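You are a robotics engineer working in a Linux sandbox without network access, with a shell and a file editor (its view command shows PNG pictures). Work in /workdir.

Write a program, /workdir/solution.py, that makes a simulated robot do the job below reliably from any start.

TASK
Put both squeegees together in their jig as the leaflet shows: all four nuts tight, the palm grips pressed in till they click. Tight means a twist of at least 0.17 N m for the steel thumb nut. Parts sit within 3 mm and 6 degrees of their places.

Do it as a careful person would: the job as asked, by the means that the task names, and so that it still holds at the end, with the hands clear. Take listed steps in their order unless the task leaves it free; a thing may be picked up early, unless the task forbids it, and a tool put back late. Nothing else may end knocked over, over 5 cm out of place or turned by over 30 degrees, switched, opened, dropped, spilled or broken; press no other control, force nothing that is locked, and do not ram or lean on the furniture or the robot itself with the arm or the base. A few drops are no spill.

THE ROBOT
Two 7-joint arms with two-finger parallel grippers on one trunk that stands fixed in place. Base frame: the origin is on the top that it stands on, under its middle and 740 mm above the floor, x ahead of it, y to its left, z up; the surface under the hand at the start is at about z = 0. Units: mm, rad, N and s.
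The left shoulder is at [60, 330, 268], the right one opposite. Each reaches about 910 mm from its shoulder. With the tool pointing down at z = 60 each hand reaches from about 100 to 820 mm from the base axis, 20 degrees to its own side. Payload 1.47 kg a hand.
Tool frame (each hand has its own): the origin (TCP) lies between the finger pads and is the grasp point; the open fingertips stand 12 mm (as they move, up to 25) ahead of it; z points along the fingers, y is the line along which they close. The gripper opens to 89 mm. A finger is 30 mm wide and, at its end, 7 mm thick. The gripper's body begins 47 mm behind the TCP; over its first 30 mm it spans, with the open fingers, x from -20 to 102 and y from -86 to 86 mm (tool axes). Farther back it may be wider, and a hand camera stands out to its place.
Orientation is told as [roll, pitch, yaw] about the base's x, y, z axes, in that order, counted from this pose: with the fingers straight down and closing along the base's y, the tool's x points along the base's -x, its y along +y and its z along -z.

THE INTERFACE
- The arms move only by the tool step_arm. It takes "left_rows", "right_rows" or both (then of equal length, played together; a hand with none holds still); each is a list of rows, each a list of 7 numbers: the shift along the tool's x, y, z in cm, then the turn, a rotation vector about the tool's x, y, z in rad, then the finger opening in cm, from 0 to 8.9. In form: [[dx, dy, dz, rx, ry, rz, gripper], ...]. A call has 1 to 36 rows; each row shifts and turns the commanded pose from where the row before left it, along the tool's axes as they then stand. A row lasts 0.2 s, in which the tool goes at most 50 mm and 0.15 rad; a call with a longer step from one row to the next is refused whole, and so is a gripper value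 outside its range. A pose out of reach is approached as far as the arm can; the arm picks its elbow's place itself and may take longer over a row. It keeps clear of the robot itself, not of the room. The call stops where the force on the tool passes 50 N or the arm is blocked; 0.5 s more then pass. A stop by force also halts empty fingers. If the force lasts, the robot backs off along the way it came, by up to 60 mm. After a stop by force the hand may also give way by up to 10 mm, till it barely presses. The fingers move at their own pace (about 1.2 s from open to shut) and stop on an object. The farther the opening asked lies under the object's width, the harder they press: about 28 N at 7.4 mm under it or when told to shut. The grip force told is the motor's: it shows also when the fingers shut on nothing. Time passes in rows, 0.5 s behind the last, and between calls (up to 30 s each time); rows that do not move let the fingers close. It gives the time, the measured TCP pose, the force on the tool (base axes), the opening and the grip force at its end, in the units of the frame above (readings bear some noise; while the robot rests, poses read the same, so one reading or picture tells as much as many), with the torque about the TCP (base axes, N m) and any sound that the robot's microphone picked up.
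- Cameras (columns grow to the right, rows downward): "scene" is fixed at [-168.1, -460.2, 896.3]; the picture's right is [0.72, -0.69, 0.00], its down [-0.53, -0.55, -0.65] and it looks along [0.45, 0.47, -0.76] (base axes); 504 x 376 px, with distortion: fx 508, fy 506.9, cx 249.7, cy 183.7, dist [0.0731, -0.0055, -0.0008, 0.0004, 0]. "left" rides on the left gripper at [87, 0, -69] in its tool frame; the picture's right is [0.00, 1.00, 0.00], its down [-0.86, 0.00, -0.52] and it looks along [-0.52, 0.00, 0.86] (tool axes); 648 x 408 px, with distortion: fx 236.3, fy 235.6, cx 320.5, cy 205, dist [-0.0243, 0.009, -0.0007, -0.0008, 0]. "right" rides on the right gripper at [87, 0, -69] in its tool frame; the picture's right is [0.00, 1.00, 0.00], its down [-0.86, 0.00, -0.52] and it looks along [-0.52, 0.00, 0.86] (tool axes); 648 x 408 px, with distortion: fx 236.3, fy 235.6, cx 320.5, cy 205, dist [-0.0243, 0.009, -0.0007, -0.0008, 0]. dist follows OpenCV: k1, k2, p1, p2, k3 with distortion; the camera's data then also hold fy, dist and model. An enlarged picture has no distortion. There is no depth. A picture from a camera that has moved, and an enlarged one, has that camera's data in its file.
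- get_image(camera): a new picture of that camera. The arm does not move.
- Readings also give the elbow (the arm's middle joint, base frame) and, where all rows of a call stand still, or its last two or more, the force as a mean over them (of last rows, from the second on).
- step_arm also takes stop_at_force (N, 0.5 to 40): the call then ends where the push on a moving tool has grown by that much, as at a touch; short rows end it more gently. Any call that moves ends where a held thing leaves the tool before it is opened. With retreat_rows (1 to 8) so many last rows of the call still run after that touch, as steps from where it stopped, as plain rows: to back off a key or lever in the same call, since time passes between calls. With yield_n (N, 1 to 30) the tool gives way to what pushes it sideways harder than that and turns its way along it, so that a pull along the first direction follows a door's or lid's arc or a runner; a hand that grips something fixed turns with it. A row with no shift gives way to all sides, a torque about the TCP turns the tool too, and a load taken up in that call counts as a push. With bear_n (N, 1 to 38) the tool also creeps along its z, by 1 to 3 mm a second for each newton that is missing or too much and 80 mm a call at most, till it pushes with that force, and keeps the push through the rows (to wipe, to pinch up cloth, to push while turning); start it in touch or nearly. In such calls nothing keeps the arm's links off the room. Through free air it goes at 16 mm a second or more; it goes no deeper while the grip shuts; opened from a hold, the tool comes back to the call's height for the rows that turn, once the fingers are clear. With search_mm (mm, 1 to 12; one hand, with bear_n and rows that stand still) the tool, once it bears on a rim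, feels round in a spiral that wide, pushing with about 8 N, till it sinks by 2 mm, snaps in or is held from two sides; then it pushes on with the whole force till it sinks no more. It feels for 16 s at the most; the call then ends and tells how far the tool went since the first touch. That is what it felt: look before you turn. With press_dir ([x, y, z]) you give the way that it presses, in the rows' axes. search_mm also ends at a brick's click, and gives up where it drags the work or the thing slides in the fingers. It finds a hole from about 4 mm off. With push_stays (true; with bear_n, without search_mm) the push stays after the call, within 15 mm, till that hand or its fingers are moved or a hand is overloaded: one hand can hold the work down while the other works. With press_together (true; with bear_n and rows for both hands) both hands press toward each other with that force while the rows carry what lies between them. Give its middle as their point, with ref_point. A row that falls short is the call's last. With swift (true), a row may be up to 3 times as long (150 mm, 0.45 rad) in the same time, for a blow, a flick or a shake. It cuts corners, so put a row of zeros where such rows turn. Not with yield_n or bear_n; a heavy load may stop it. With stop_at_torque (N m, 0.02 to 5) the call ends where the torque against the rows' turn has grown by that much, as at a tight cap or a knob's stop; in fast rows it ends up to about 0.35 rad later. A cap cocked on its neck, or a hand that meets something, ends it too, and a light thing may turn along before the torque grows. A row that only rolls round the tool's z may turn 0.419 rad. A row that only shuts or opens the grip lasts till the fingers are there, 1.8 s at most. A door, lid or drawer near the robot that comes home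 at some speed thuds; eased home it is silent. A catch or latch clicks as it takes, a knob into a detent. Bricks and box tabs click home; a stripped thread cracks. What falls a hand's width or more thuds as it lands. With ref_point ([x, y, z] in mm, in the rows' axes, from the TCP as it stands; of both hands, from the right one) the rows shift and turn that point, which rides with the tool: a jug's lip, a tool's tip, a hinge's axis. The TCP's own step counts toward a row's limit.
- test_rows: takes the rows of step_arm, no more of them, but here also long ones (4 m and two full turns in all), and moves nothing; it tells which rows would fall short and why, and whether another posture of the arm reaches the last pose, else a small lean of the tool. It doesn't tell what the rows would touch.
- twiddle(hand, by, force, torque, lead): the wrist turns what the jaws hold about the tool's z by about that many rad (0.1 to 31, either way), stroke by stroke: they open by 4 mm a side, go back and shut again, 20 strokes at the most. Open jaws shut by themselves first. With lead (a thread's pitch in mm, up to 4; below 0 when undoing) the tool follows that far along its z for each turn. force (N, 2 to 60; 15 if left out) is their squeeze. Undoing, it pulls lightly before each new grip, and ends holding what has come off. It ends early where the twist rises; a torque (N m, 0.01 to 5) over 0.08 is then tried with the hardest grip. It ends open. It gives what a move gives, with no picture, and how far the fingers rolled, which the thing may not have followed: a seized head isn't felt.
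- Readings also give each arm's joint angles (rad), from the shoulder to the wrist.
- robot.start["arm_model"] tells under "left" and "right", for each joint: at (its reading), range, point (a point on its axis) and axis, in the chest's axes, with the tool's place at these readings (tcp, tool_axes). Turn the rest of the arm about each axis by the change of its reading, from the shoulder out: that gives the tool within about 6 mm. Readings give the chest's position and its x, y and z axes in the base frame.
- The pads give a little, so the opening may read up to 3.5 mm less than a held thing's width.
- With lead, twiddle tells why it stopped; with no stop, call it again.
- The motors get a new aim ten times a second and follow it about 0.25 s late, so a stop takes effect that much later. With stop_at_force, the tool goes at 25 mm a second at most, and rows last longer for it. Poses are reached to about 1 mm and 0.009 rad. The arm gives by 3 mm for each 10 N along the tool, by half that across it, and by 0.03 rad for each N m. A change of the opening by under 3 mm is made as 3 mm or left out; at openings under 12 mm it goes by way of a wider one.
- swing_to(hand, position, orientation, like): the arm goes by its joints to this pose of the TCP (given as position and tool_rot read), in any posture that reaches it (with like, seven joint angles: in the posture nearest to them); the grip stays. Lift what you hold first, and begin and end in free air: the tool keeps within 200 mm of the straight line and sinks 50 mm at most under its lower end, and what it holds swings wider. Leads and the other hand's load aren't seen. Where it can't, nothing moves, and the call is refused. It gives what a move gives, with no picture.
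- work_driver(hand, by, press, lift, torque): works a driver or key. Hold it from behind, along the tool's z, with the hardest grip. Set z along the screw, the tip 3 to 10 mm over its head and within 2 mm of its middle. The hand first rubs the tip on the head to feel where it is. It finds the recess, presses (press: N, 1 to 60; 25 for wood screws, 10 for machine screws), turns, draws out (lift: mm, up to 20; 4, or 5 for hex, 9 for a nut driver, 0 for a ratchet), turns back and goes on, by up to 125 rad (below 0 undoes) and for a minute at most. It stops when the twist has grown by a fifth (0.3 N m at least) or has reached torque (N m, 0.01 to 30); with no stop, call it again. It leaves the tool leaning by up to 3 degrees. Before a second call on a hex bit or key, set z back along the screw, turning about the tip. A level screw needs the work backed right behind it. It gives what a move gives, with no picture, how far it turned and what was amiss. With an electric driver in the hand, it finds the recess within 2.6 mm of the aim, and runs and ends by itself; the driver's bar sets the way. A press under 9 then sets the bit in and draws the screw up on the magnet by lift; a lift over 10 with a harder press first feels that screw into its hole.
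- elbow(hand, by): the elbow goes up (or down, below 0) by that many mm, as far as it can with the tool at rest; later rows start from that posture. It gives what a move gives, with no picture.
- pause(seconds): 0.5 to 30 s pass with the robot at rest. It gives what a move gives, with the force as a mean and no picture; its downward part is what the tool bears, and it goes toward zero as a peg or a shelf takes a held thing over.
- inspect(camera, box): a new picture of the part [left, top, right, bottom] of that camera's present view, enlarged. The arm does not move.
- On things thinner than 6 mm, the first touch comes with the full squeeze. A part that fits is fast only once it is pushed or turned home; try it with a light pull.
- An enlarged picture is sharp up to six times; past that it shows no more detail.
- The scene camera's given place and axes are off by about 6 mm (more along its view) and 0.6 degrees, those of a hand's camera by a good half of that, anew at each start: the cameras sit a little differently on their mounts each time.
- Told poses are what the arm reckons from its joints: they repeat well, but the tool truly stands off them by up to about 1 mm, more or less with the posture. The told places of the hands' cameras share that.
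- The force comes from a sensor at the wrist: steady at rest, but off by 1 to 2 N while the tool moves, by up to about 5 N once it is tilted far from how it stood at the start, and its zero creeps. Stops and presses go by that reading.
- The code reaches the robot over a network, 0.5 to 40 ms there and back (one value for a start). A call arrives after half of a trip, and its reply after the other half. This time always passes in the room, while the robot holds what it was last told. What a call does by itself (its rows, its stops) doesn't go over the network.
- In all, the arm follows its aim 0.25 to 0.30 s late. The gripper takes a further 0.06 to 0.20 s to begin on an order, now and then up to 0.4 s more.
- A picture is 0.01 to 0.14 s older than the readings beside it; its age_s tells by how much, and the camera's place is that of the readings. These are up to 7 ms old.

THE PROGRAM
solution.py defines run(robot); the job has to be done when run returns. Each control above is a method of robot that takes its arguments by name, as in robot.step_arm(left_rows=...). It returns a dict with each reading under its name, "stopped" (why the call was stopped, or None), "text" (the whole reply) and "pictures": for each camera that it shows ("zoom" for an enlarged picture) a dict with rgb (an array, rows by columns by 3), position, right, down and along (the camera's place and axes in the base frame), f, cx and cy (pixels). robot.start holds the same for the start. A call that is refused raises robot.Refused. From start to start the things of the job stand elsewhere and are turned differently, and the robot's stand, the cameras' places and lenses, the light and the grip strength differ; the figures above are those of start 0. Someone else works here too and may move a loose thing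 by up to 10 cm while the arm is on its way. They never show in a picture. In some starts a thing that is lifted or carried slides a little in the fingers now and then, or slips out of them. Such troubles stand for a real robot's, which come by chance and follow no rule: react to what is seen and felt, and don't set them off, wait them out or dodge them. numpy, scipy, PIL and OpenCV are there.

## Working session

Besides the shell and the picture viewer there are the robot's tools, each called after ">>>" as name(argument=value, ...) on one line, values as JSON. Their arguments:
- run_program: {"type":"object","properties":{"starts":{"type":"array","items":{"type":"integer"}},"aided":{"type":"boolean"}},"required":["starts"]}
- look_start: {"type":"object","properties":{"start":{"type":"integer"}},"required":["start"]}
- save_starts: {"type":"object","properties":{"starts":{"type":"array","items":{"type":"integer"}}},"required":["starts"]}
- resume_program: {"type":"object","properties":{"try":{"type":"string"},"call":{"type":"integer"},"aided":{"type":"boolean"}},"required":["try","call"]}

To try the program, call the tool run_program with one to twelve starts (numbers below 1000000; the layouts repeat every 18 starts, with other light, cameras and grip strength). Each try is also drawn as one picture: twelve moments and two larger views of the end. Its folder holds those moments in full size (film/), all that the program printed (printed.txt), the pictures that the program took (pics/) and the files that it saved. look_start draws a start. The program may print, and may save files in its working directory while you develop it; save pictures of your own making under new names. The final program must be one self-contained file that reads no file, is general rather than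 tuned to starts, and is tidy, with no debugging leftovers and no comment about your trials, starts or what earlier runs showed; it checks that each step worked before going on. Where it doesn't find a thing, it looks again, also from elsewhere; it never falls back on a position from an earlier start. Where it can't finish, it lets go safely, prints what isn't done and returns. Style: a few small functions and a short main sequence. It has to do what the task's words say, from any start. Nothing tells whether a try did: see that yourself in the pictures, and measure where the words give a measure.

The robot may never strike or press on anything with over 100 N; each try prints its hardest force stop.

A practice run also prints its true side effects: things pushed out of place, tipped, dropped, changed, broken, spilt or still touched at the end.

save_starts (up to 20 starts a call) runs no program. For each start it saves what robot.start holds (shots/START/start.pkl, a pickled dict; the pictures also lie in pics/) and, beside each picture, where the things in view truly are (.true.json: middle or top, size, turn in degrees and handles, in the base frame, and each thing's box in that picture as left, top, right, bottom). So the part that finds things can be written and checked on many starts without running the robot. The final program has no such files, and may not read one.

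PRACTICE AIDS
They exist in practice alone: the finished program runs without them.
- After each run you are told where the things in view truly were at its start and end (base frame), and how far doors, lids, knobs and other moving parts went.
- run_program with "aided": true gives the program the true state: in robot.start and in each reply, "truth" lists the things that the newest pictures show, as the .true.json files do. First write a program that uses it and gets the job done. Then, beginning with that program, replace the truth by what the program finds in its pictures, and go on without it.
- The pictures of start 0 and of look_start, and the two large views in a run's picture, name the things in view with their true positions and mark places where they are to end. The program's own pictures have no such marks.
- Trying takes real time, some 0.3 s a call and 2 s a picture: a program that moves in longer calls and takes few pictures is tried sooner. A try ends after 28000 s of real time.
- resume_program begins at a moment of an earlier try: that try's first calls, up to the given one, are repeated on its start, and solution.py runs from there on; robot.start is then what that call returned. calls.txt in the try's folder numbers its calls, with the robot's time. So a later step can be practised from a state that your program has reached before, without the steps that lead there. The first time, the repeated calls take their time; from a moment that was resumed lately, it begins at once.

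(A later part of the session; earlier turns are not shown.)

```bash
cd /workdir && cat src/f_main.py src/e_plan.py
```

```text
# ---------------------------------------------------------------- moving parts

TIGHT = 0.26    # N m, with a margin over what is asked
TRIES = 12      # for each part


class Seat:
    """Where a part belongs, in the frame of the thing that takes it. It first meets that thing at entry
    (mm above its place), and is surely caught by it below caught. finish makes it fast."""

    def __init__(self, kind, base, at, entry, caught, finish=None):
        self.kind, self.base, self.at = kind, base, at
        self.entry, self.caught, self.finish = entry, caught, finish
        self.part, self.done = None, False
        self.jammed = False     # whether its part is to be taken out again, not pressed once more

    def frame(self):
        return self.base.frame @ pose(self.at)

    def has(self, thing, height, slant):
        """Whether the thing lies in this seat, no higher than height above its place and no more aslant."""
        off = min((pose_change(self.frame(), frame) for frame in equals(self.kind, thing.frame)),
                  key=lambda change: abs(change[5]))
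        askew = self.kind is not NUT and abs(off[5]) > 0.07
        return np.linalg.norm(off[:2]) < 2.7 and -3 < off[2] < height and slant_of(thing.frame) < slant and not askew


def approach(cell, thing, move):
    """Brings the open fingers over the thing and takes a last look at where it lies. Returns the grasp."""
    arm, kind = move.arm, thing.kind
    cell.go(arm, shifted(move.pick.tool, UP * 45))
    arm.grip(kind.hold[2] + FINGER_ROOM)
    view = arm.view(thing.corners(12))
    frame, score = fit(kind.shape, move.pick.frame, [view], 4, lying_play(0.3, 0.002), cell.solids())
    if score < 0.5:
        raise Trouble(f"the {kind.name} is no longer where it was")
    thing.frame = pose(frame[:3, 3], move.pick.frame[:3, :3]) if kind is NUT and abs(frame[2, 2]) > 0.85 else frame
    return thing.frame @ move.hold.tool


def pick(cell, arm, thing, grasp):
    """Takes hold of the thing and lifts it."""
    kind = thing.kind
    cell.bad_grasps.append(grasp)
    arm.home_in(shifted(grasp, UP * 40))
    if arm.lower_to(grasp[2, 3], step=3):
        if arm.tool[2, 3] > grasp[2, 3] + min(5.5, kind.size[2] / 3):
            raise Trouble(f"something is in the way of the fingers at the {kind.name}")
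        arm.move(shifted(arm.aim, UP * 1.2))
    arm.grip(0)
    if not arm.holds(kind):
        arm.grip(min(89, max(arm.width, kind.hold[2]) + FINGER_ROOM))
        raise Trouble(f"the fingers missed the {kind.name}")
    cell.bad_grasps.pop()
    arm.load = Thing(kind, inv(arm.tool) @ thing.frame)
    arm.rise()


def set_down(cell, arm, thing, frame):
    """Puts the load down gently at this pose."""
    put = frame @ inv(arm.load.frame)
    cell.go(arm, shifted(put, UP * 25))
    arm.lower_to(put[2, 3] - 20)
    arm.let_go(thing)
    arm.rise()


def sight_seat(cell, arm, seat, turn):
    """Looks past the load at its seat, from beside it, and corrects where both are thought to be."""
    base, views = seat.base, []
    over = raised(seat.frame() @ turn @ inv(arm.load.frame))
    for side in (-55, 55, -25, 25, 0):
        if len(views) < 2 and cell.visit(arm, raised(over @ pose([-25, side, 0]))):
            views.append(arm.view(np.vstack([base.corners(5), carry(arm.tool, arm.load.corners(8))])))
    others = [thing.solid() for thing in cell.assembly if thing is not base]
    frame, score = fit(base.kind.shape, base.frame, views, 4, lying_play(0.5, 0.001), others) if views else (None, 0)
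    if score < base.kind.clear - 0.05:
        raise Trouble(f"the {base.kind.name} is not where it was")
    base.frame = frame


def insert(cell, arm, thing, seat, goal):
    """Lowers the load into its seat till that has caught it, and lets go. What does not go into
    a shallow seat is at last left on its rim, where it lies level for a new grasp."""
    turn, load = inv(seat.frame()) @ goal, arm.load
    for twist, enough in ((0, seat.caught), (0.008, seat.caught), (-0.008, seat.caught + 5 * (seat.entry < 6))):
        put = lambda: seat.frame() @ turn @ flat([0, 0, 0], twist) @ inv(load.frame)
        sight_seat(cell, arm, seat, turn)
        cell.go(arm, shifted(put(), UP * (seat.entry + 20)))
        arm.view(carry(arm.tool, load.corners(8)))
        arm.home_in(shifted(put(), UP * (seat.entry + 8)))
        arm.lower_to(put()[2, 3] - 3)
        if arm.tool[2, 3] > put()[2, 3] + seat.caught - 1:
            arm.press(10, 1, search_mm=4)
        if arm.tool[2, 3] < put()[2, 3] + enough:
            arm.move(shifted(arm.aim, UP * 0.5))
            return arm.let_go(thing)
        arm.rise()
    raise Trouble(f"the {seat.kind.name} does not go into its place")


def push(cell, arm, seat, point, force):
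    """Bears on a point of the part's top with shut fingers. Returns how high the part then is over its place."""
    arm.rise()
    arm.grip(0)
    tool = tool_pose(carry(seat.frame(), [*point, seat.kind.size[2] + tip_reach(0)]), arm.yaw())
    cell.go(arm, shifted(tool, UP * (seat.entry + 12)))
    if arm.lower_to(tool[2, 3] - 3):
        arm.press(force, 2)
    height = arm.tool[2, 3] - tool[2, 3]
    arm.rise()
    return height


def push_down(cell, arm, seat):
    """Pushes a rubber or a strip down its studs."""
    return any(abs(push(cell, arm, seat, (x, STUD_Y - seat.at[1]), 10)) < 2.5 for x in (0, -18, 18))


def press_till_click(cell, arm, seat):
    """Presses a palm grip in, till it is down and has clicked."""
    return any(abs(push(cell, arm, seat, (x, 0), 38)) < 5 and cell.heard_click() for x in (0, -12, 12))


def tighten(cell, arm, seat):
    """Screws the nut down, with the hand upright over the stud, till the twist has twice risen to TIGHT."""
    arm.home_in(pads_at(seat.part.frame[:3, 3] + UP * NUT.hold[1], NUT.hold[2], arm.yaw(), 0))
    stops = 0
    for _ in range(9):
        stopped = arm.twist(3 if stops else 31, TIGHT)
        stops = stops + 1 if "rose to the torque" in stopped else 0
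        if stops == 2 or "hold nothing" in stopped:
            break
    return stops == 2


def seen_in_place(cell, seat):
    """Whether the pictures show the seat's part in its place. If so, its pose is taken from them."""
    kind, place = seat.kind, seat.frame()
    views = cell.look(Thing(kind, place), 12)
    frame, score = fit(kind.shape, place, views, 4, lying_play(3, 0.03), cell.solids()) if views else (place, 0)
    seen = Thing(kind, levelled(kind, frame), score)
    if score < 0.5 or not seat.has(seen, 2.7, 0.04):
        return False
    seat.part = seen
    return True


def hover(cell, thing):
    """Brings open fingers over a part that lies in its seat already."""
    tools = [tool_pose(thing.middle() + UP * 55, lean_and_yaw(thing.frame)[1] + turn) for turn in (0, np.pi)]
    for arm, tool in sorted(itertools.product(cell.arms, tools), key=lambda way: way[0].effort(way[1])):
        if cell.visit(arm, tool):
            return arm.grip(thing.kind.hold[2] + FINGER_ROOM)
    raise Trouble(f"no arm reaches the {thing.kind.name}")


def fetch(cell, thing, seats):
    """Moves the thing into one of the seats, or sets it aside for a better grasp. Returns the seat, if any."""
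    move = plan(cell, thing, seats)
    arm, grasp = move.arm, approach(cell, thing, move)
    pick(cell, arm, thing, grasp)
    put = next((put for put in move.puts if cell.way(arm, put.tool)), None)
    if put is None:
        cell.bad_grasps.append(grasp)
        raise Trouble(f"the {arm.side} arm finds no way with the {thing.kind.name}")
    if put.seat:
        insert(cell, arm, thing, put.seat, put.frame)
    else:
        set_down(cell, arm, thing, put.frame)
    return put.seat


def bring(cell, thing, seats):
    """Takes the thing a step further: into a seat, where it is made fast, or to a handier place."""
    seat = next((seat for seat in seats if seat.has(thing, seat.caught + 0.5, 0.1) and not seat.jammed), None)
    if seat:
        hover(cell, thing)
    else:
        seat = fetch(cell, thing, seats)
    if seat:
        arm, seat.part = cell.busy, thing
        seat.jammed = not (seat.kind.small or seat.jammed)
        fast = seat.finish is None or seat.finish(cell, arm, seat)
        arm.rise()
        seat.done = fast and (seat.kind is PALM_GRIP or seen_in_place(cell, seat))
        if not seat.done:
            raise Trouble(f"the {seat.kind.name} is not fast in its place")
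        cell.assembly.append(seat.part)


def recover(cell, thing):
    """After a mishap: puts the thing back if it is still held, or else notes where it left the hand."""
    arm, kind = cell.busy, thing.kind
    held = arm.load and arm.holds(kind)
    if held:
        try:
            arm.rise()
            set_down(cell, arm, thing, thing.frame)
        except Trouble as trouble:
            print(f"{trouble}: leaving it here")
    if arm.load:
        if arm.holds(kind):
            arm.lower_to(0, step=3)
        arm.let_go(thing)
        thing.frame = at_height(levelled(kind, thing.frame), 10)
    arm.rise()
    if held:
        cell.follow_jig()


def fill(cell, *seats):
    """Puts a part into each of these seats, which are all of one kind."""
    kind, tries = seats[0].kind, 0
    while seats:
        if tries == TRIES:
            raise Trouble(f"the {kind.name} could not be fitted")
        thing = cell.find(kind, [seat.frame() for seat in seats])
        try:
            bring(cell, thing, seats)
        except Trouble as trouble:
            print(f"{trouble}: trying again")
            recover(cell, thing)
        if any(seat.done for seat in seats):
            seats, tries = [seat for seat in seats if not seat.done], 0
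            continue
        tries += 1
        if tries % 4 == 0 and thing.score != LEFT_THERE:
            cell.guesses = []
        else:
            cell.guesses.append(Thing(kind, thing.frame, LEFT_THERE if thing.score == LEFT_THERE else 0.99))


# ---------------------------------------------------------------- the job

def assemble(cell):
    cell.get_ready()
    jig = cell.find(JIG)
    cell.assembly.append(jig)
    pockets = {size: Seat(HOLDERS[size], jig, (0, POCKET_Y[size], JIG_TOP), 5, 3.5) for size in ("long", "short")}
    for pocket in pockets.values():
        fill(cell, pocket)
    holders = {size: pocket.part for size, pocket in pockets.items()}
    for size, holder in holders.items():
        fill(cell, Seat(RUBBERS[size], holder, (0, STUD_Y - 9, LIP), 27, 22, push_down))
    for size, holder in holders.items():
        fill(cell, Seat(STRIPS[size], holder, (0, STUD_Y, LIP + 9), 18, 13, push_down))
    fill(cell, *[Seat(NUT, holder, (x, STUD_Y, LIP + 17), 10, 8.7, tighten)
                 for size, holder in holders.items() for x in stud_xs(LENGTHS[size])])
    cell.heard_click()
    fill(cell, *[Seat(PALM_GRIP, holder, (0, SOCKET_Y, BLOCK), 4, 3.3, press_till_click) for holder in holders.values()])


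def not_done(cell):
    """The parts that are not in their places yet."""
    wanted = [*HOLDERS.values(), *RUBBERS.values(), *STRIPS.values(), *[NUT] * 4, *[PALM_GRIP] * 2]
    for part in cell.assembly[1:]:
        wanted.remove(part.kind)
    return ", ".join(kind.name for kind in wanted)


def run(robot):
    cell = Cell(robot)
    try:
        assemble(cell)
        print("Both squeegees are put together.")
    except Trouble as trouble:
        print(f"Stopped, since {trouble}. Not fitted: {not_done(cell)}.")
    try:
        cell.use(None)
    except Trouble as trouble:
        print(f"Not back at rest, since {trouble}.")


# ---------------------------------------------------------------- choosing the arm and the grasp

Hold = namedtuple("Hold", "cost tool slant")      # the tool in the thing's frame; the thing's slant when set aside
Place = namedtuple("Place", "cost frame tool seat")
Move = namedtuple("Move", "arm hold pick puts")
FINGER_ROOM = 14.0


def pads_at(point, width, yaw, pitch, along=None):
    """The tool's pose with the pads over the point, and their lowest corner at its height.
    along is the place across the pads that meets the thing."""
    tool, tip = tool_pose([0, 0, 0], yaw, pitch), tip_reach(width)
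    along = np.clip(-25 * pitch, -9, 9) if along is None else along
    offset = carry(tool, [along, 0, tip - 4])
    offset[2] = carry(tool, [-15 * np.sign(pitch), 0, tip])[2]
    return shifted(tool, point - offset)


def nut_at_rest(slant):
    """The pose of a nut that touches the ground at this slant, with the middle of its head over the origin."""
    lowest = min(z * np.cos(slant) - radius * np.sin(slant) for radius, z in NUT_RIMS)
    return pose([-12 * np.sin(slant), 0, -lowest], spin([0, slant, 0]))


def nut_hold(slant, turn, yaw, pitch):
    """The best place on the pads for a nut that is taken at this slant, and set down with so much less of it."""
    width, found = NUT.hold[2], []
    tip = tip_reach(width)
    for along in range(-12, 13, 3):
        tool = inv(nut_at_rest(slant)) @ pads_at([0, 0, 2.5], width, yaw, pitch, along)
        head = carry(inv(tool), np.linspace([0, 0, 6], [0, 0, NUT_HEIGHT], 13))
        on_pads = np.clip(np.minimum(15 - np.abs(head[:, 0]), tip - head[:, 2]) / 3, 0, 1).mean()
        drop = max(0, -carry(nut_at_rest(slant - turn) @ tool, [[-15, 0, tip], [15, 0, tip]])[:, 2].min())
        found.append(Hold(12 * (1 - on_pads) + drop, tool, slant - turn))
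    return min(found, key=lambda hold: hold.cost)


def holds(thing):
    """The ways to take hold of a thing. A nut that doesn't stand on its collar is to be turned towards that."""
    y, height, width = thing.kind.hold
    slant = slant_of(thing.frame)
    if thing.kind is not NUT:
        return [Hold(abs(x) / 20 + 10 * abs(pitch), pads_at([x, y, height], width, yaw, pitch), 0)
                for x in (0, -22, 22) for yaw in (0, np.pi) for pitch in (0, -0.35, 0.35)]
    if slant < 0.6:
        return [Hold(-10 * pitch, pads_at([0, 0, height + 6 * pitch], width, 0, pitch), 0) for pitch in (0, -0.3, -0.5)]
    found = []
    for low, yaw, turn in itertools.product((0, -0.17, -0.35, -0.52), (0, np.pi), (min(slant - 0.36, 1.2), 0)):
        hold = nut_hold(slant, turn, yaw, low if yaw else low + turn)
        found.append(hold._replace(cost=hold.cost + 5 * low ** 2 + 5 * (low + turn) ** 2 + 30 * (turn == 0)))
    return found


def equals(kind, frame):
    """The poses that differ from this one only by a turn that the thing doesn't show."""
    count = 12 if kind is NUT and abs(frame[2, 2]) > 0.85 else 2 if kind.reversible else 1
    return [frame @ flat([0, 0, 0], 2 * np.pi * k / count) for k in range(count)]


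def shelves(cell, kind, slant):
    """The places at which a small thing can be set aside at this slant, for a change of grasp."""
    free = [at for at in cell.clearings * kind.small
            if all(np.linalg.norm(guess.middle() - at) > 55 for guess in cell.guesses if guess.score > 0.7)]
    rest = nut_at_rest(slant) if kind is NUT else np.eye(4)
    return [(flat(at, k * np.pi / 6) @ rest, 0, None) for at in free for k in range(12)]


def likeness(tool, other):
    """2 for nearly the same pose, 1 where it differs only by a turn about the fingers' length, else 0."""
    alike = np.linalg.norm(tool[:3, 3] - other[:3, 3]) < 12 and tool[:3, 2] @ other[:3, 2] > 0.99
    return alike * (1 + (tool[:3, 0] @ other[:3, 0] > 0.99))


def ranked(cell, arm, kind, hold, places):
    """The places (a pose, a height above it, and a seat) at which the hand has room with this hold, the best first."""
    balls, found = hand_balls(kind.hold[2] + FINGER_ROOM), []
    for frame, height, seat in places:
        tool = shifted(frame @ hold.tool, UP * height)
        cost = arm.effort(tool)
        over_table = carry(tool, balls[:, :3])[:, 2] - 1.1 * balls[:, 3]
        if cost < np.inf and over_table.min() > -1.5 and gap(balls, tool, cell.leaflet + cell.assembly) > 0.5:
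            near = [guess for guess in cell.guesses if guess.score > 0.6
                    and np.linalg.norm(guess.middle() - tool[:3, 3]) < 250]
            cost += 0.5 * max(0, 10 - gap(balls, tool, near)) + 0.7 * max(0, 5 - gap(balls, tool, cell.assembly))
            cost += 0.2 * max(0, 15 - gap(balls, tool, cell.leaflet))
            cost += 4 * sum(likeness(tool, bad) for bad in cell.bad_grasps)
            found.append(Place(cost, frame, tool, seat))
    return sorted(found, key=lambda place: place.cost)


def best_move(cell, thing, choices, limit):
    """The easiest move of the thing that an arm can make, or None. choices gives for each hold
    the places to which it may go; limit is the most that the pick may cost."""
    options, sources = [], [(frame, 0, None) for frame in equals(thing.kind, thing.frame)]
    for arm, (hold, places) in itertools.product(cell.arms, choices):
        picks = [pick for pick in ranked(cell, arm, thing.kind, hold, sources) if pick.cost < limit]
        puts = ranked(cell, arm, thing.kind, hold, places) if picks else []
        for pick in picks[:3] if puts else []:
            options.append((hold.cost + pick.cost + puts[0].cost + 0.3 * (arm is not cell.busy), Move(arm, hold, pick, puts)))
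    for _, move in sorted(options, key=lambda option: option[0]):
        if cell.way(move.arm, move.pick.tool) and any(cell.way(move.arm, put.tool) for put in move.puts[:6]):
            return move
    return None


def plan(cell, thing, seats):
    """A move that takes the thing to one of the seats, or else to a place where it lies handier."""
    kind, ways = thing.kind, holds(thing)
    places = [(frame, seat.entry, seat) for seat in seats for frame in equals(kind, seat.frame())]
    direct = [(hold, places) for hold in (ways if kind is not NUT else ways[:1] if slant_of(thing.frame) < 0.6 else [])]
    aside = [(hold, shelves(cell, kind, hold.slant)) for hold in ways]
    for limit, choices in itertools.product((7, np.inf) if direct and kind.small else (np.inf,), (direct, aside)):
        move = best_move(cell, thing, choices, limit)
        if move:
            return move
    raise Trouble(f"no arm can take the {kind.name} to its place")
```

```bash
cd /workdir && cat src/c_arm.py src/d_cell.py
```

```text
# ---------------------------------------------------------------- arms

WRIST = -247.0          # where the wrist bends, along the tool's z
TRAVEL_HEIGHT = 108.0   # of the TCP: the hand and its load pass over all parts


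class Trouble(Exception):
    """A step did not work out."""


def tip_reach(opening):
    """How far the fingertips stand ahead of the TCP."""
    return np.sqrt(55.0 ** 2 - (opening / 2 - 9) ** 2) - 29.8


def raised(tool):
    return at_height(tool, max(tool[2, 3], TRAVEL_HEIGHT))


def hand_balls(opening):
    """Balls (x, y, z, radius) that stand for the fingers, the hand, its camera and the wrist."""
    tip, half = tip_reach(opening), opening / 2
    finger = [(x, half + y, tip - z, 0) for x in (-15, -5, 5, 15) for y in (1, 7) for z in (0, 10)]
    finger += [(0, half + 6, tip - 32, 14), (0, half + 32, -48, 22)]
    hand = [(0, 0, -95, 56), (55, 0, -95, 26), (90, 0, -85, 26), (0, 0, -170, 45), (0, 0, WRIST, 124)]
    return np.array([*finger, *np.multiply(finger, [1, -1, 1, 1]), *hand])


class Arm:
    """One arm. aim is its commanded pose, tool the measured one, load the thing that it holds,
    in the tool's frame."""

    def __init__(self, robot, side):
        self.robot, self.side = robot, side
        self.sign = 1 if side == "left" else -1
        self.shoulder = np.array(robot.start["arm_model"][side]["point"][0][:2])
        self.clicked = False
        self.read(robot.start)
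        self.aim, self.opening, self.load = self.tool, 89.0, None
        self.lens = robot.start["pictures"][side]
        self.mount = inv(self.tool) @ camera_frame(self.lens)
        self.rest = tool_pose([220, self.sign * 600, 330], np.pi)

    def read(self, reply):
        axes = Rotation.from_euler("xyz", reply[f"{self.side}_tool_rot"]).as_matrix() @ FINGERS_DOWN
        self.tool = pose(reply[f"{self.side}_position"], axes)
        self.width = reply[f"{self.side}_width"]
        self.joints, self.elbow = reply[f"{self.side}_joint angles"], reply[f"{self.side}_elbow"]
        sounds = reply.get("text", "").partition("heard")[2].partition("\n")[0]
        self.clicked |= "snap" in sounds or "click" in sounds
        return reply

    def rows(self, poses, step, turn):
        """The rows that lead from the present aim through the poses."""
        poses = path([self.aim, *poses], step, turn)
        steps = [inv(here) @ goal for here, goal in zip(poses, poses[1:])]
        return [np.r_[step[:3, 3] / 10, turn_of(step), self.opening / 10].tolist() for step in steps]

    def still(self, count=1):
        return [[0.0] * 6 + [self.opening / 10]] * count

    def send(self, rows, **options):
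        """Plays the rows, and tells why they were stopped, if they were."""
        stopped = self.read(self.robot.step_arm(**{f"{self.side}_rows": rows}, **options))["stopped"]
        if self.load and not self.holds(self.load.kind):
            self.aim = self.tool
            raise Trouble(f"the {self.load.kind.name} slipped out of the fingers")
        return stopped

    def holds(self, kind):
        return abs(self.width - kind.hold[2]) < 4

    def move(self, *poses):
        """Goes through the poses in free air. Once at rest, the reading corrects the known aim."""
        rows = self.rows(poses, 45, 0.14) + self.still(3)
        for first in range(0, len(rows), 36):
            stopped = self.send(rows[first:first + 36])
            if stopped:
                self.aim = self.tool
                raise Trouble(f"the {self.side} arm was stopped: {stopped}")
        miss = pose_change(poses[-1], self.tool)
        far_off = np.linalg.norm(miss[:3]) > 2 or np.linalg.norm(miss[3:]) > 0.015
        self.aim = nudged(poses[-1], miss * (1 if far_off else np.repeat([0.7, 0.5], 3)))

    def home_in(self, goal):
        """Goes to goal as exactly as the joints allow."""
        for _ in range(4):
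            self.move(goal)
            miss = pose_change(goal, self.tool)
            if np.linalg.norm(miss[:2]) < 0.4 and abs(miss[5]) < 0.006:
                return
        if np.linalg.norm(miss[:3]) > 2.5:
            raise Trouble(f"the {self.side} arm falls short of its goal")

    def lower_to(self, height, step=2.0):
        """Goes straight down to this height, or till it touches. Tells whether it touched."""
        goal = at_height(self.aim, height)
        rows = self.rows([goal], max(step, (self.aim[2, 3] - height) / 32), 1)
        touched = bool(self.send(rows + self.still(2), stop_at_force=5))
        if not touched and self.tool[2, 3] > height + 3:
            self.aim = self.tool
            raise Trouble(f"the {self.side} arm does not get down far enough")
        self.aim = at_height(goal, self.tool[2, 3]) if touched else goal
        return touched

    def ease_elbow(self):
        """Swings a sharply bent elbow aside, so that the hand can go down close to the shoulder, and raises
        it again afterwards, since the first joint would run out of range with it."""
        bend, swivel = self.joints[3], abs(self.joints[2])
        cramped = bend > 3.05 and self.elbow[2] > 420 and self.tool[2, 3] < TRAVEL_HEIGHT + 4
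        if cramped or 2.3 < bend < 2.95 and swivel > 0.7:
            try:
                self.read(self.robot.elbow(hand=self.side, by=-90 if cramped else 100))
            except self.robot.Refused as refusal:
                print(f"The {self.side} elbow stays where it is: {refusal}")

    def rise(self):
        if self.aim[2, 3] < TRAVEL_HEIGHT - 3:
            self.move(raised(self.aim))

    def press(self, force, seconds, **options):
        """Bears straight down. Returns the robot's report of how that ended."""
        stopped = self.send(self.still(int(seconds * 5)), bear_n=force, press_dir=(-self.aim[2, :3]).tolist(), **options)
        self.aim = pose(self.tool[:3, 3], self.aim[:3, :3])
        return stopped or ""

    def twist(self, by, torque):
        """Screws on what stands between the fingers. Returns the robot's report of why it stopped."""
        stopped = self.read(self.robot.twiddle(hand=self.side, by=by, lead=1.0, torque=torque))["stopped"]
        self.aim, self.opening = self.tool, self.width
        return stopped or ""

    def grip(self, opening):
        if opening != self.opening:
            self.opening = float(opening)
            self.send(self.still())

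    def let_go(self, thing):
        """Opens the fingers, and notes where the thing that they held is left."""
        thing.frame, thing.score, self.load = self.tool @ self.load.frame, LEFT_THERE, None
        self.grip(thing.kind.hold[2] + 7)

    def yaw(self):
        return lean_and_yaw(self.aim[:3, :3] @ FINGERS_DOWN)[1]

    def bearing(self, point):
        x, y = point[:2] - self.shoulder
        return np.arctan2(y, x)

    def outward(self, tool):
        """The yaw at which the camera is on the far side of the hand, when it stands at this pose."""
        return self.bearing(carry(tool, [0, 0, -150])) + np.pi

    def wrist_turn(self, tool):
        """About the angle of the last joint at this pose."""
        return wrap(lean_and_yaw(tool[:3, :3] @ FINGERS_DOWN)[1] - self.outward(tool))

    def effort(self, tool):
        """How awkward this pose is for the arm: infinite where it is surely out of reach."""
        radius = np.linalg.norm(carry(tool, [0, 0, WRIST])[:2] - self.shoulder)
        return ((radius - 410) / 210) ** 4 + (self.wrist_turn(tool) / 2) ** 2 if 165 < radius < 725 else np.inf

    def around(self, bearing, radius, z):
        return np.r_[self.shoulder + radius * np.array([np.cos(bearing), np.sin(bearing)]), z]

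    def easy_pose(self, bearing):
        """A pose at which all joints are far from their limits."""
        return tool_pose(self.around(bearing, 340, TRAVEL_HEIGHT), bearing + np.pi)

    def routes(self, start, goal):
        """Ways from start to goal that skirt the arm's own base and keep the wrist in its range:
        straight ones, round ones, and some that stay near the robot."""
        joint, turn = self.sign * self.joints[6], self.wrist_turn(goal)
        turns = [turn] + [turn - np.sign(turn) * 2 * np.pi] * int(abs(turn) > 2.4)
        ends = start[:3, 3], goal[:3, 3]
        bearings, radii = [self.bearing(at) for at in ends], [np.linalg.norm(at[:2] - self.shoulder) for at in ends]
        leans = [spin(-UP * bearing) @ lean_and_yaw(frame[:3, :3] @ FINGERS_DOWN)[0]
                 for frame, bearing in zip((start, goal), bearings)]
        for style, turn in itertools.product(("straight", "round", "near"), turns):
            yaws = self.outward(start) + joint + wrap(self.wrist_turn(start) - joint), self.outward(goal) + turn
            count = int(max(np.linalg.norm(ends[1] - ends[0]) / 130, np.ptp(yaws) / 0.8, np.ptp(bearings) / 0.5)) + 1
            poses = []
            for share in np.arange(1, count) / count:
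                mix = lambda a, b: a + (b - a) * share
                x, y, z = np.minimum(mix(*ends), [340 if style == "near" else np.inf, np.inf, np.inf])
                bearing = self.bearing(np.array([x, y]))
                radius = max(np.linalg.norm([x, y] - self.shoulder), min(260, mix(*radii) + 60))
                if style == "round":
                    bearing, radius = mix(*bearings), mix(*radii)
                axes = spin(spin(UP * bearing) @ mix(*leans)) @ spin(UP * mix(*yaws)) @ FINGERS_DOWN
                poses.append(pose(self.around(bearing, radius, z), axes))
            yield [start, *poses, goal]

    def reaches(self, poses):
        try:
            reply = self.robot.test_rows(**{f"{self.side}_rows": self.rows(poses, 1000, 1.5)})
        except self.robot.Refused:
            return False
        return "fall short" not in reply["text"]

    def balls(self):
        """Balls that stand for the hand and what it holds, in the tool's frame."""
        if not self.load:
            return hand_balls(self.width)
        return np.vstack([hand_balls(self.width), np.c_[self.load.corners(), np.zeros(8)]])

    def stance(self, point, distance, turn, pitch):
        """The pose from which the camera sees the point at this distance, clear of the fingers."""
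        tool = tool_pose([0, 0, 0], self.bearing(point) + np.pi + turn, pitch)
        sight = self.mount[:3, 3] + distance * np.array([-np.sin(0.3), 0, np.cos(0.3)])
        return shifted(tool, point - carry(tool, sight))

    def view(self, points=None):
        """An enlarged picture from the hand's camera that takes in these points."""
        whole = np.array(self.lens["rgb"].shape[1::-1])
        middle, share = whole * [0.5, 0.33], 0.33
        if points is not None:
            local = carry(inv(self.tool @ self.mount), points)
            pixels = local[:, :2] / np.maximum(local[:, 2:], 1) * self.lens["f"] + [self.lens["cx"], self.lens["cy"]]
            low, high = np.clip([pixels.min(0), pixels.max(0)], 0, whole)
            middle, share = (low + high) / 2, max(((high - low) / whole).max() / 2, 1 / 12)
        middle = np.clip(middle, share * whole, (1 - share) * whole)
        box = np.rint([*(middle - share * whole), *(middle + share * whole)]).astype(int).tolist()
        picture = self.robot.inspect(camera=self.side, box=box)["pictures"]["zoom"]
        view = View(picture, self.tool @ self.mount, [(finger_shape(self.width), self.tool)])
        if self.load:
            self.watch_load(view)
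            view.screens.append((self.load.kind.shape, self.tool @ self.load.frame))
        return view

    def watch_load(self, view):
        """Finds in the view how the load sits between the fingers, in which it may have slid."""
        shape, frame, axes = self.load.kind.shape, self.tool @ self.load.frame, self.tool[:3, :3]
        kept = fit(shape, frame, [view], 2, (2, 1.0, 0.5, 0.001, 0.004, 0.004), axes=axes)
        slid = fit(shape, frame, [view], 8, (6, 1.0, 4, 0.001, 0.15, 0.004), axes=axes)
        frame, self.load.score = slid if slid[1] > kept[1] + 0.05 else kept
        self.load.frame = inv(self.tool) @ frame


# ---------------------------------------------------------------- the two arms and what they know of the table

def gap(balls, tool, things):
    """The least distance between the balls of a hand at this pose and the things."""
    middles = carry(tool, balls[:, :3])
    return min([(thing.kind.shape.distance(carry(inv(thing.frame), middles)) - balls[:, 3]).min()
                for thing in things], default=np.inf)


class Cell:
    def __init__(self, robot):
        self.arms = [Arm(robot, "left"), Arm(robot, "right")]
        self.busy = None       # the arm that is not at rest
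        self.guesses = []      # where loose things seem to lie
        self.leaflet = []
        self.assembly = []     # the jig, then the parts that are in their places
        self.clearings = []    # where the rubbers' ends lay: free room once they are fitted
        self.bad_grasps = []   # poses of the tool that did not work out
        self.surveys = 0

    def solids(self):
        return [thing.solid() for thing in self.assembly]

    def heard_click(self):
        """Whether there has been a click since this was last asked."""
        heard = any(arm.clicked for arm in self.arms)
        for arm in self.arms:
            arm.clicked = False
        return heard

    def use(self, arm):
        """Sends the other arm out of the way."""
        if self.busy and self.busy is not arm:
            self.go(self.busy, self.busy.rest)
        self.busy = arm

    def way(self, arm, goal, then=()):
        """A clear way to goal, from which the poses in 'then' are in reach as well, or None."""
        self.use(arm)
        least = min(0, gap(arm.balls(), arm.aim, self.leaflet) - 1)
        for way in arm.routes(raised(arm.aim), raised(goal)):
            poses = [*way, goal, *then]
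            if all(gap(arm.balls(), tool, self.leaflet) > least for tool in path(poses, 30, 0.2)) and arm.reaches(poses):
                return [*way, goal]
        return None

    def visit(self, arm, goal, then=()):
        """Goes to goal if there is a way. Tells whether there was."""
        way = arm.effort(goal) < np.inf and self.way(arm, goal, then)
        if way:
            arm.move(*way)
            arm.ease_elbow()
        return bool(way)

    def go(self, arm, goal):
        """Goes to goal, if need be by way of easier poses."""
        detours = [at_height(arm.aim, 220), arm.easy_pose(arm.bearing(arm.aim[:3, 3]) / 2),
                   arm.easy_pose(arm.bearing(goal[:3, 3]))]
        if not (self.visit(arm, goal) or any(self.visit(arm, via) and self.visit(arm, goal) for via in detours)):
            raise Trouble(f"the {arm.side} arm finds no clear way")

    def get_ready(self):
        """Looks over the table, and measures how the hands' cameras sit on their mounts."""
        for arm in self.arms:
            arm.move(at_height(arm.aim, 340))
        for arm in self.arms:
            self.go(arm, arm.rest)
        waiting = self.arms
        while waiting:
            if self.surveys > 4:
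                raise Trouble("the jig, the leaflet or the rubbers are not to be seen")
            self.survey()
            waiting = [arm for arm in waiting if not (self.leaflet and self.calibrate(arm))]
        self.survey()
        self.clearings = [carry(guess.frame, [x, 0, 0]) for guess in self.rubbers() for x in (-85, 85)]

    def survey(self):
        """Looks over the table, each time from other places, for where things seem to lie around the jig."""
        x, y = ((250, 0), (250, 0), (330, 70), (290, -70))[self.surveys % 4]
        self.surveys += 1
        views = [arm.view() for arm, side, pitch in itertools.product(self.arms, (570, 130), (0, 0.55))
                 if self.visit(arm, tool_pose([x, arm.sign * (side + y), 330], np.pi, pitch))]
        found = search(views, KINDS, np.array([300, 0]), 900)
        for jig in (self.assembly + [thing for thing in found if thing.kind is JIG])[:1]:
            middle = jig.middle()
            self.guesses = [thing for thing in found
                            if -40 < thing.middle()[0] < 680 and abs(thing.middle()[1] - middle[1]) < 600
                            and all(np.linalg.norm(thing.middle()[:2] - arm.shoulder) > 70 for arm in self.arms)]
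            self.leaflet = [Thing(LEAFLET, thing.frame @ LEAFLET_FACE)
                            for thing in search(views, [LEAFLET], middle + [250, 0, 0], 450, 0)
                            if thing.middle()[0] > middle[0] + 120 and abs(thing.middle()[1] - middle[1]) < 150
                            ][:1] or self.leaflet
        for thing in self.assembly:
            self.explain(thing)

    def explain(self, thing):
        """Forgets the guesses that were this thing, or a part of it."""
        self.guesses = [guess for guess in self.guesses if guess.kind.colour != thing.kind.colour
                        or not (thing.covers(guess) or guess.covers(thing))]

    def likeliest(self, kind):
        return sorted((guess for guess in self.guesses if guess.kind is kind), key=lambda guess: -guess.score)

    def rubbers(self):
        return [guess for kind in RUBBERS.values() for guess in self.likeliest(kind)[:1]]

    def calibrate(self, arm):
        """Looks at a rubber from all round. Tells whether that gave the place of the arm's camera."""
        for guess in sorted(self.rubbers(), key=lambda thing: arm.effort(arm.stance(thing.middle(), 200, 0, 0))):
            stances = [arm.stance(guess.middle(), *how) for how in (
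                (200, -2.3, 0), (230, -1.5, 0.45), (200, -0.4, -0.3), (260, 0.4, 0), (220, 1.5, 0.45), (220, 2.3, -0.3))]
            views = [arm.view(guess.corners(25)) for tool in stances if self.visit(arm, tool)]
            for rough in search_near(guess, views, 25)[:1] if len(views) > 3 else []:
                box = Shape().box(*rough.kind.shape.boxes[0])
                error, frame, score = calibrate(box, rough.frame, views, 30)
                if abs(frame[2, 3] - ON_STICKS) < 3.5:
                    rest, _, score = calibrate(box, at_height(frame, ON_STICKS), views, 0.001)
                    error = error @ rest
                if score > 0.37:
                    arm.mount = arm.mount @ error
                    return True
        return False

    def look(self, thing, doubt):
        """Two views, from either side, of a thing and of doubt (mm) around it."""
        aside = thing.frame[:3, :3] @ [30, 40, 0] * [1, 1, 0]
        distance = max(190, 1.15 * np.hypot(*thing.kind.size[:2]), 2.5 * doubt)
        stances = [(arm, arm.stance(thing.middle(), distance, turn, pitch), -4 * pitch + 0.5 * (arm is not self.busy))
                   for arm in self.arms for turn in (0, -0.8, 0.8, -1.6, 1.6) for pitch in (0, -0.3, -0.55)]
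        for arm, tool, _ in sorted(stances, key=lambda stance: stance[0].effort(stance[1]) + stance[2]):
            sides = [raised(shifted(tool, k * (aside if thing.kind is PALM_GRIP else 50 * tool[:3, 1]))) for k in (-1, 1)]
            if self.visit(arm, sides[0], sides[1:]):
                first = arm.view(thing.corners(doubt + 5))
                arm.move(sides[1])
                return [first, arm.view(thing.corners(doubt + 5))]
        return []

    def examine(self, guess, others):
        views = self.look(guess, 22)
        return recognise(guess, views, 22, others) if views else None

    def locate(self, guess, others):
        """The thing that was guessed at, where it seemed to lie or some way from there, or None."""
        thing = self.examine(guess, others)
        if thing is None and guess.score > 0.7:
            near = [rough for rough in search_near(guess, self.look(guess, 130), 130)
                    if not any(part.covers(rough) for part in self.assembly[1:] if part.kind.colour == rough.kind.colour)]
            thing = next(filter(None, (self.examine(rough, others) for rough in near[:2])), None)
        return thing

    def find(self, kind, places=()):
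        """A loose thing of this kind, seen from close by. If none shows on the table, the places are tried too."""
        for attempt in range(5):
            try:
                if attempt:
                    self.survey()
                    self.guesses += [Thing(kind, frame, LEFT_THERE) for frame in places if attempt == 2]
                for guess in [guess for guess in self.likeliest(kind)[:5] if guess.score > 0.6 - 0.1 * attempt]:
                    thing = self.locate(guess, self.solids())
                    guess.score = min(guess.score, 0.71)
                    if thing:
                        self.guesses.remove(guess)
                        self.explain(thing)
                        return thing
            except Trouble as trouble:
                print(f"{trouble}: looking again")
        raise Trouble(f"no {kind.name} is to be seen")

    def follow_jig(self):
        """Looks for the jig again and, if it was moved, moves what is known of its parts along."""
        jig = self.assembly[0]
        found = self.locate(Thing(JIG, jig.frame, LEFT_THERE), self.solids()[1:])
        if found and np.abs(found.corners() - jig.corners())[:, :2].max() > 7:
            change = flat([*found.frame[:2, 3], jig.frame[2, 3]], lean_and_yaw(found.frame)[1]) @ inv(jig.frame)
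            for thing in self.assembly:
                thing.frame = change @ thing.frame
```

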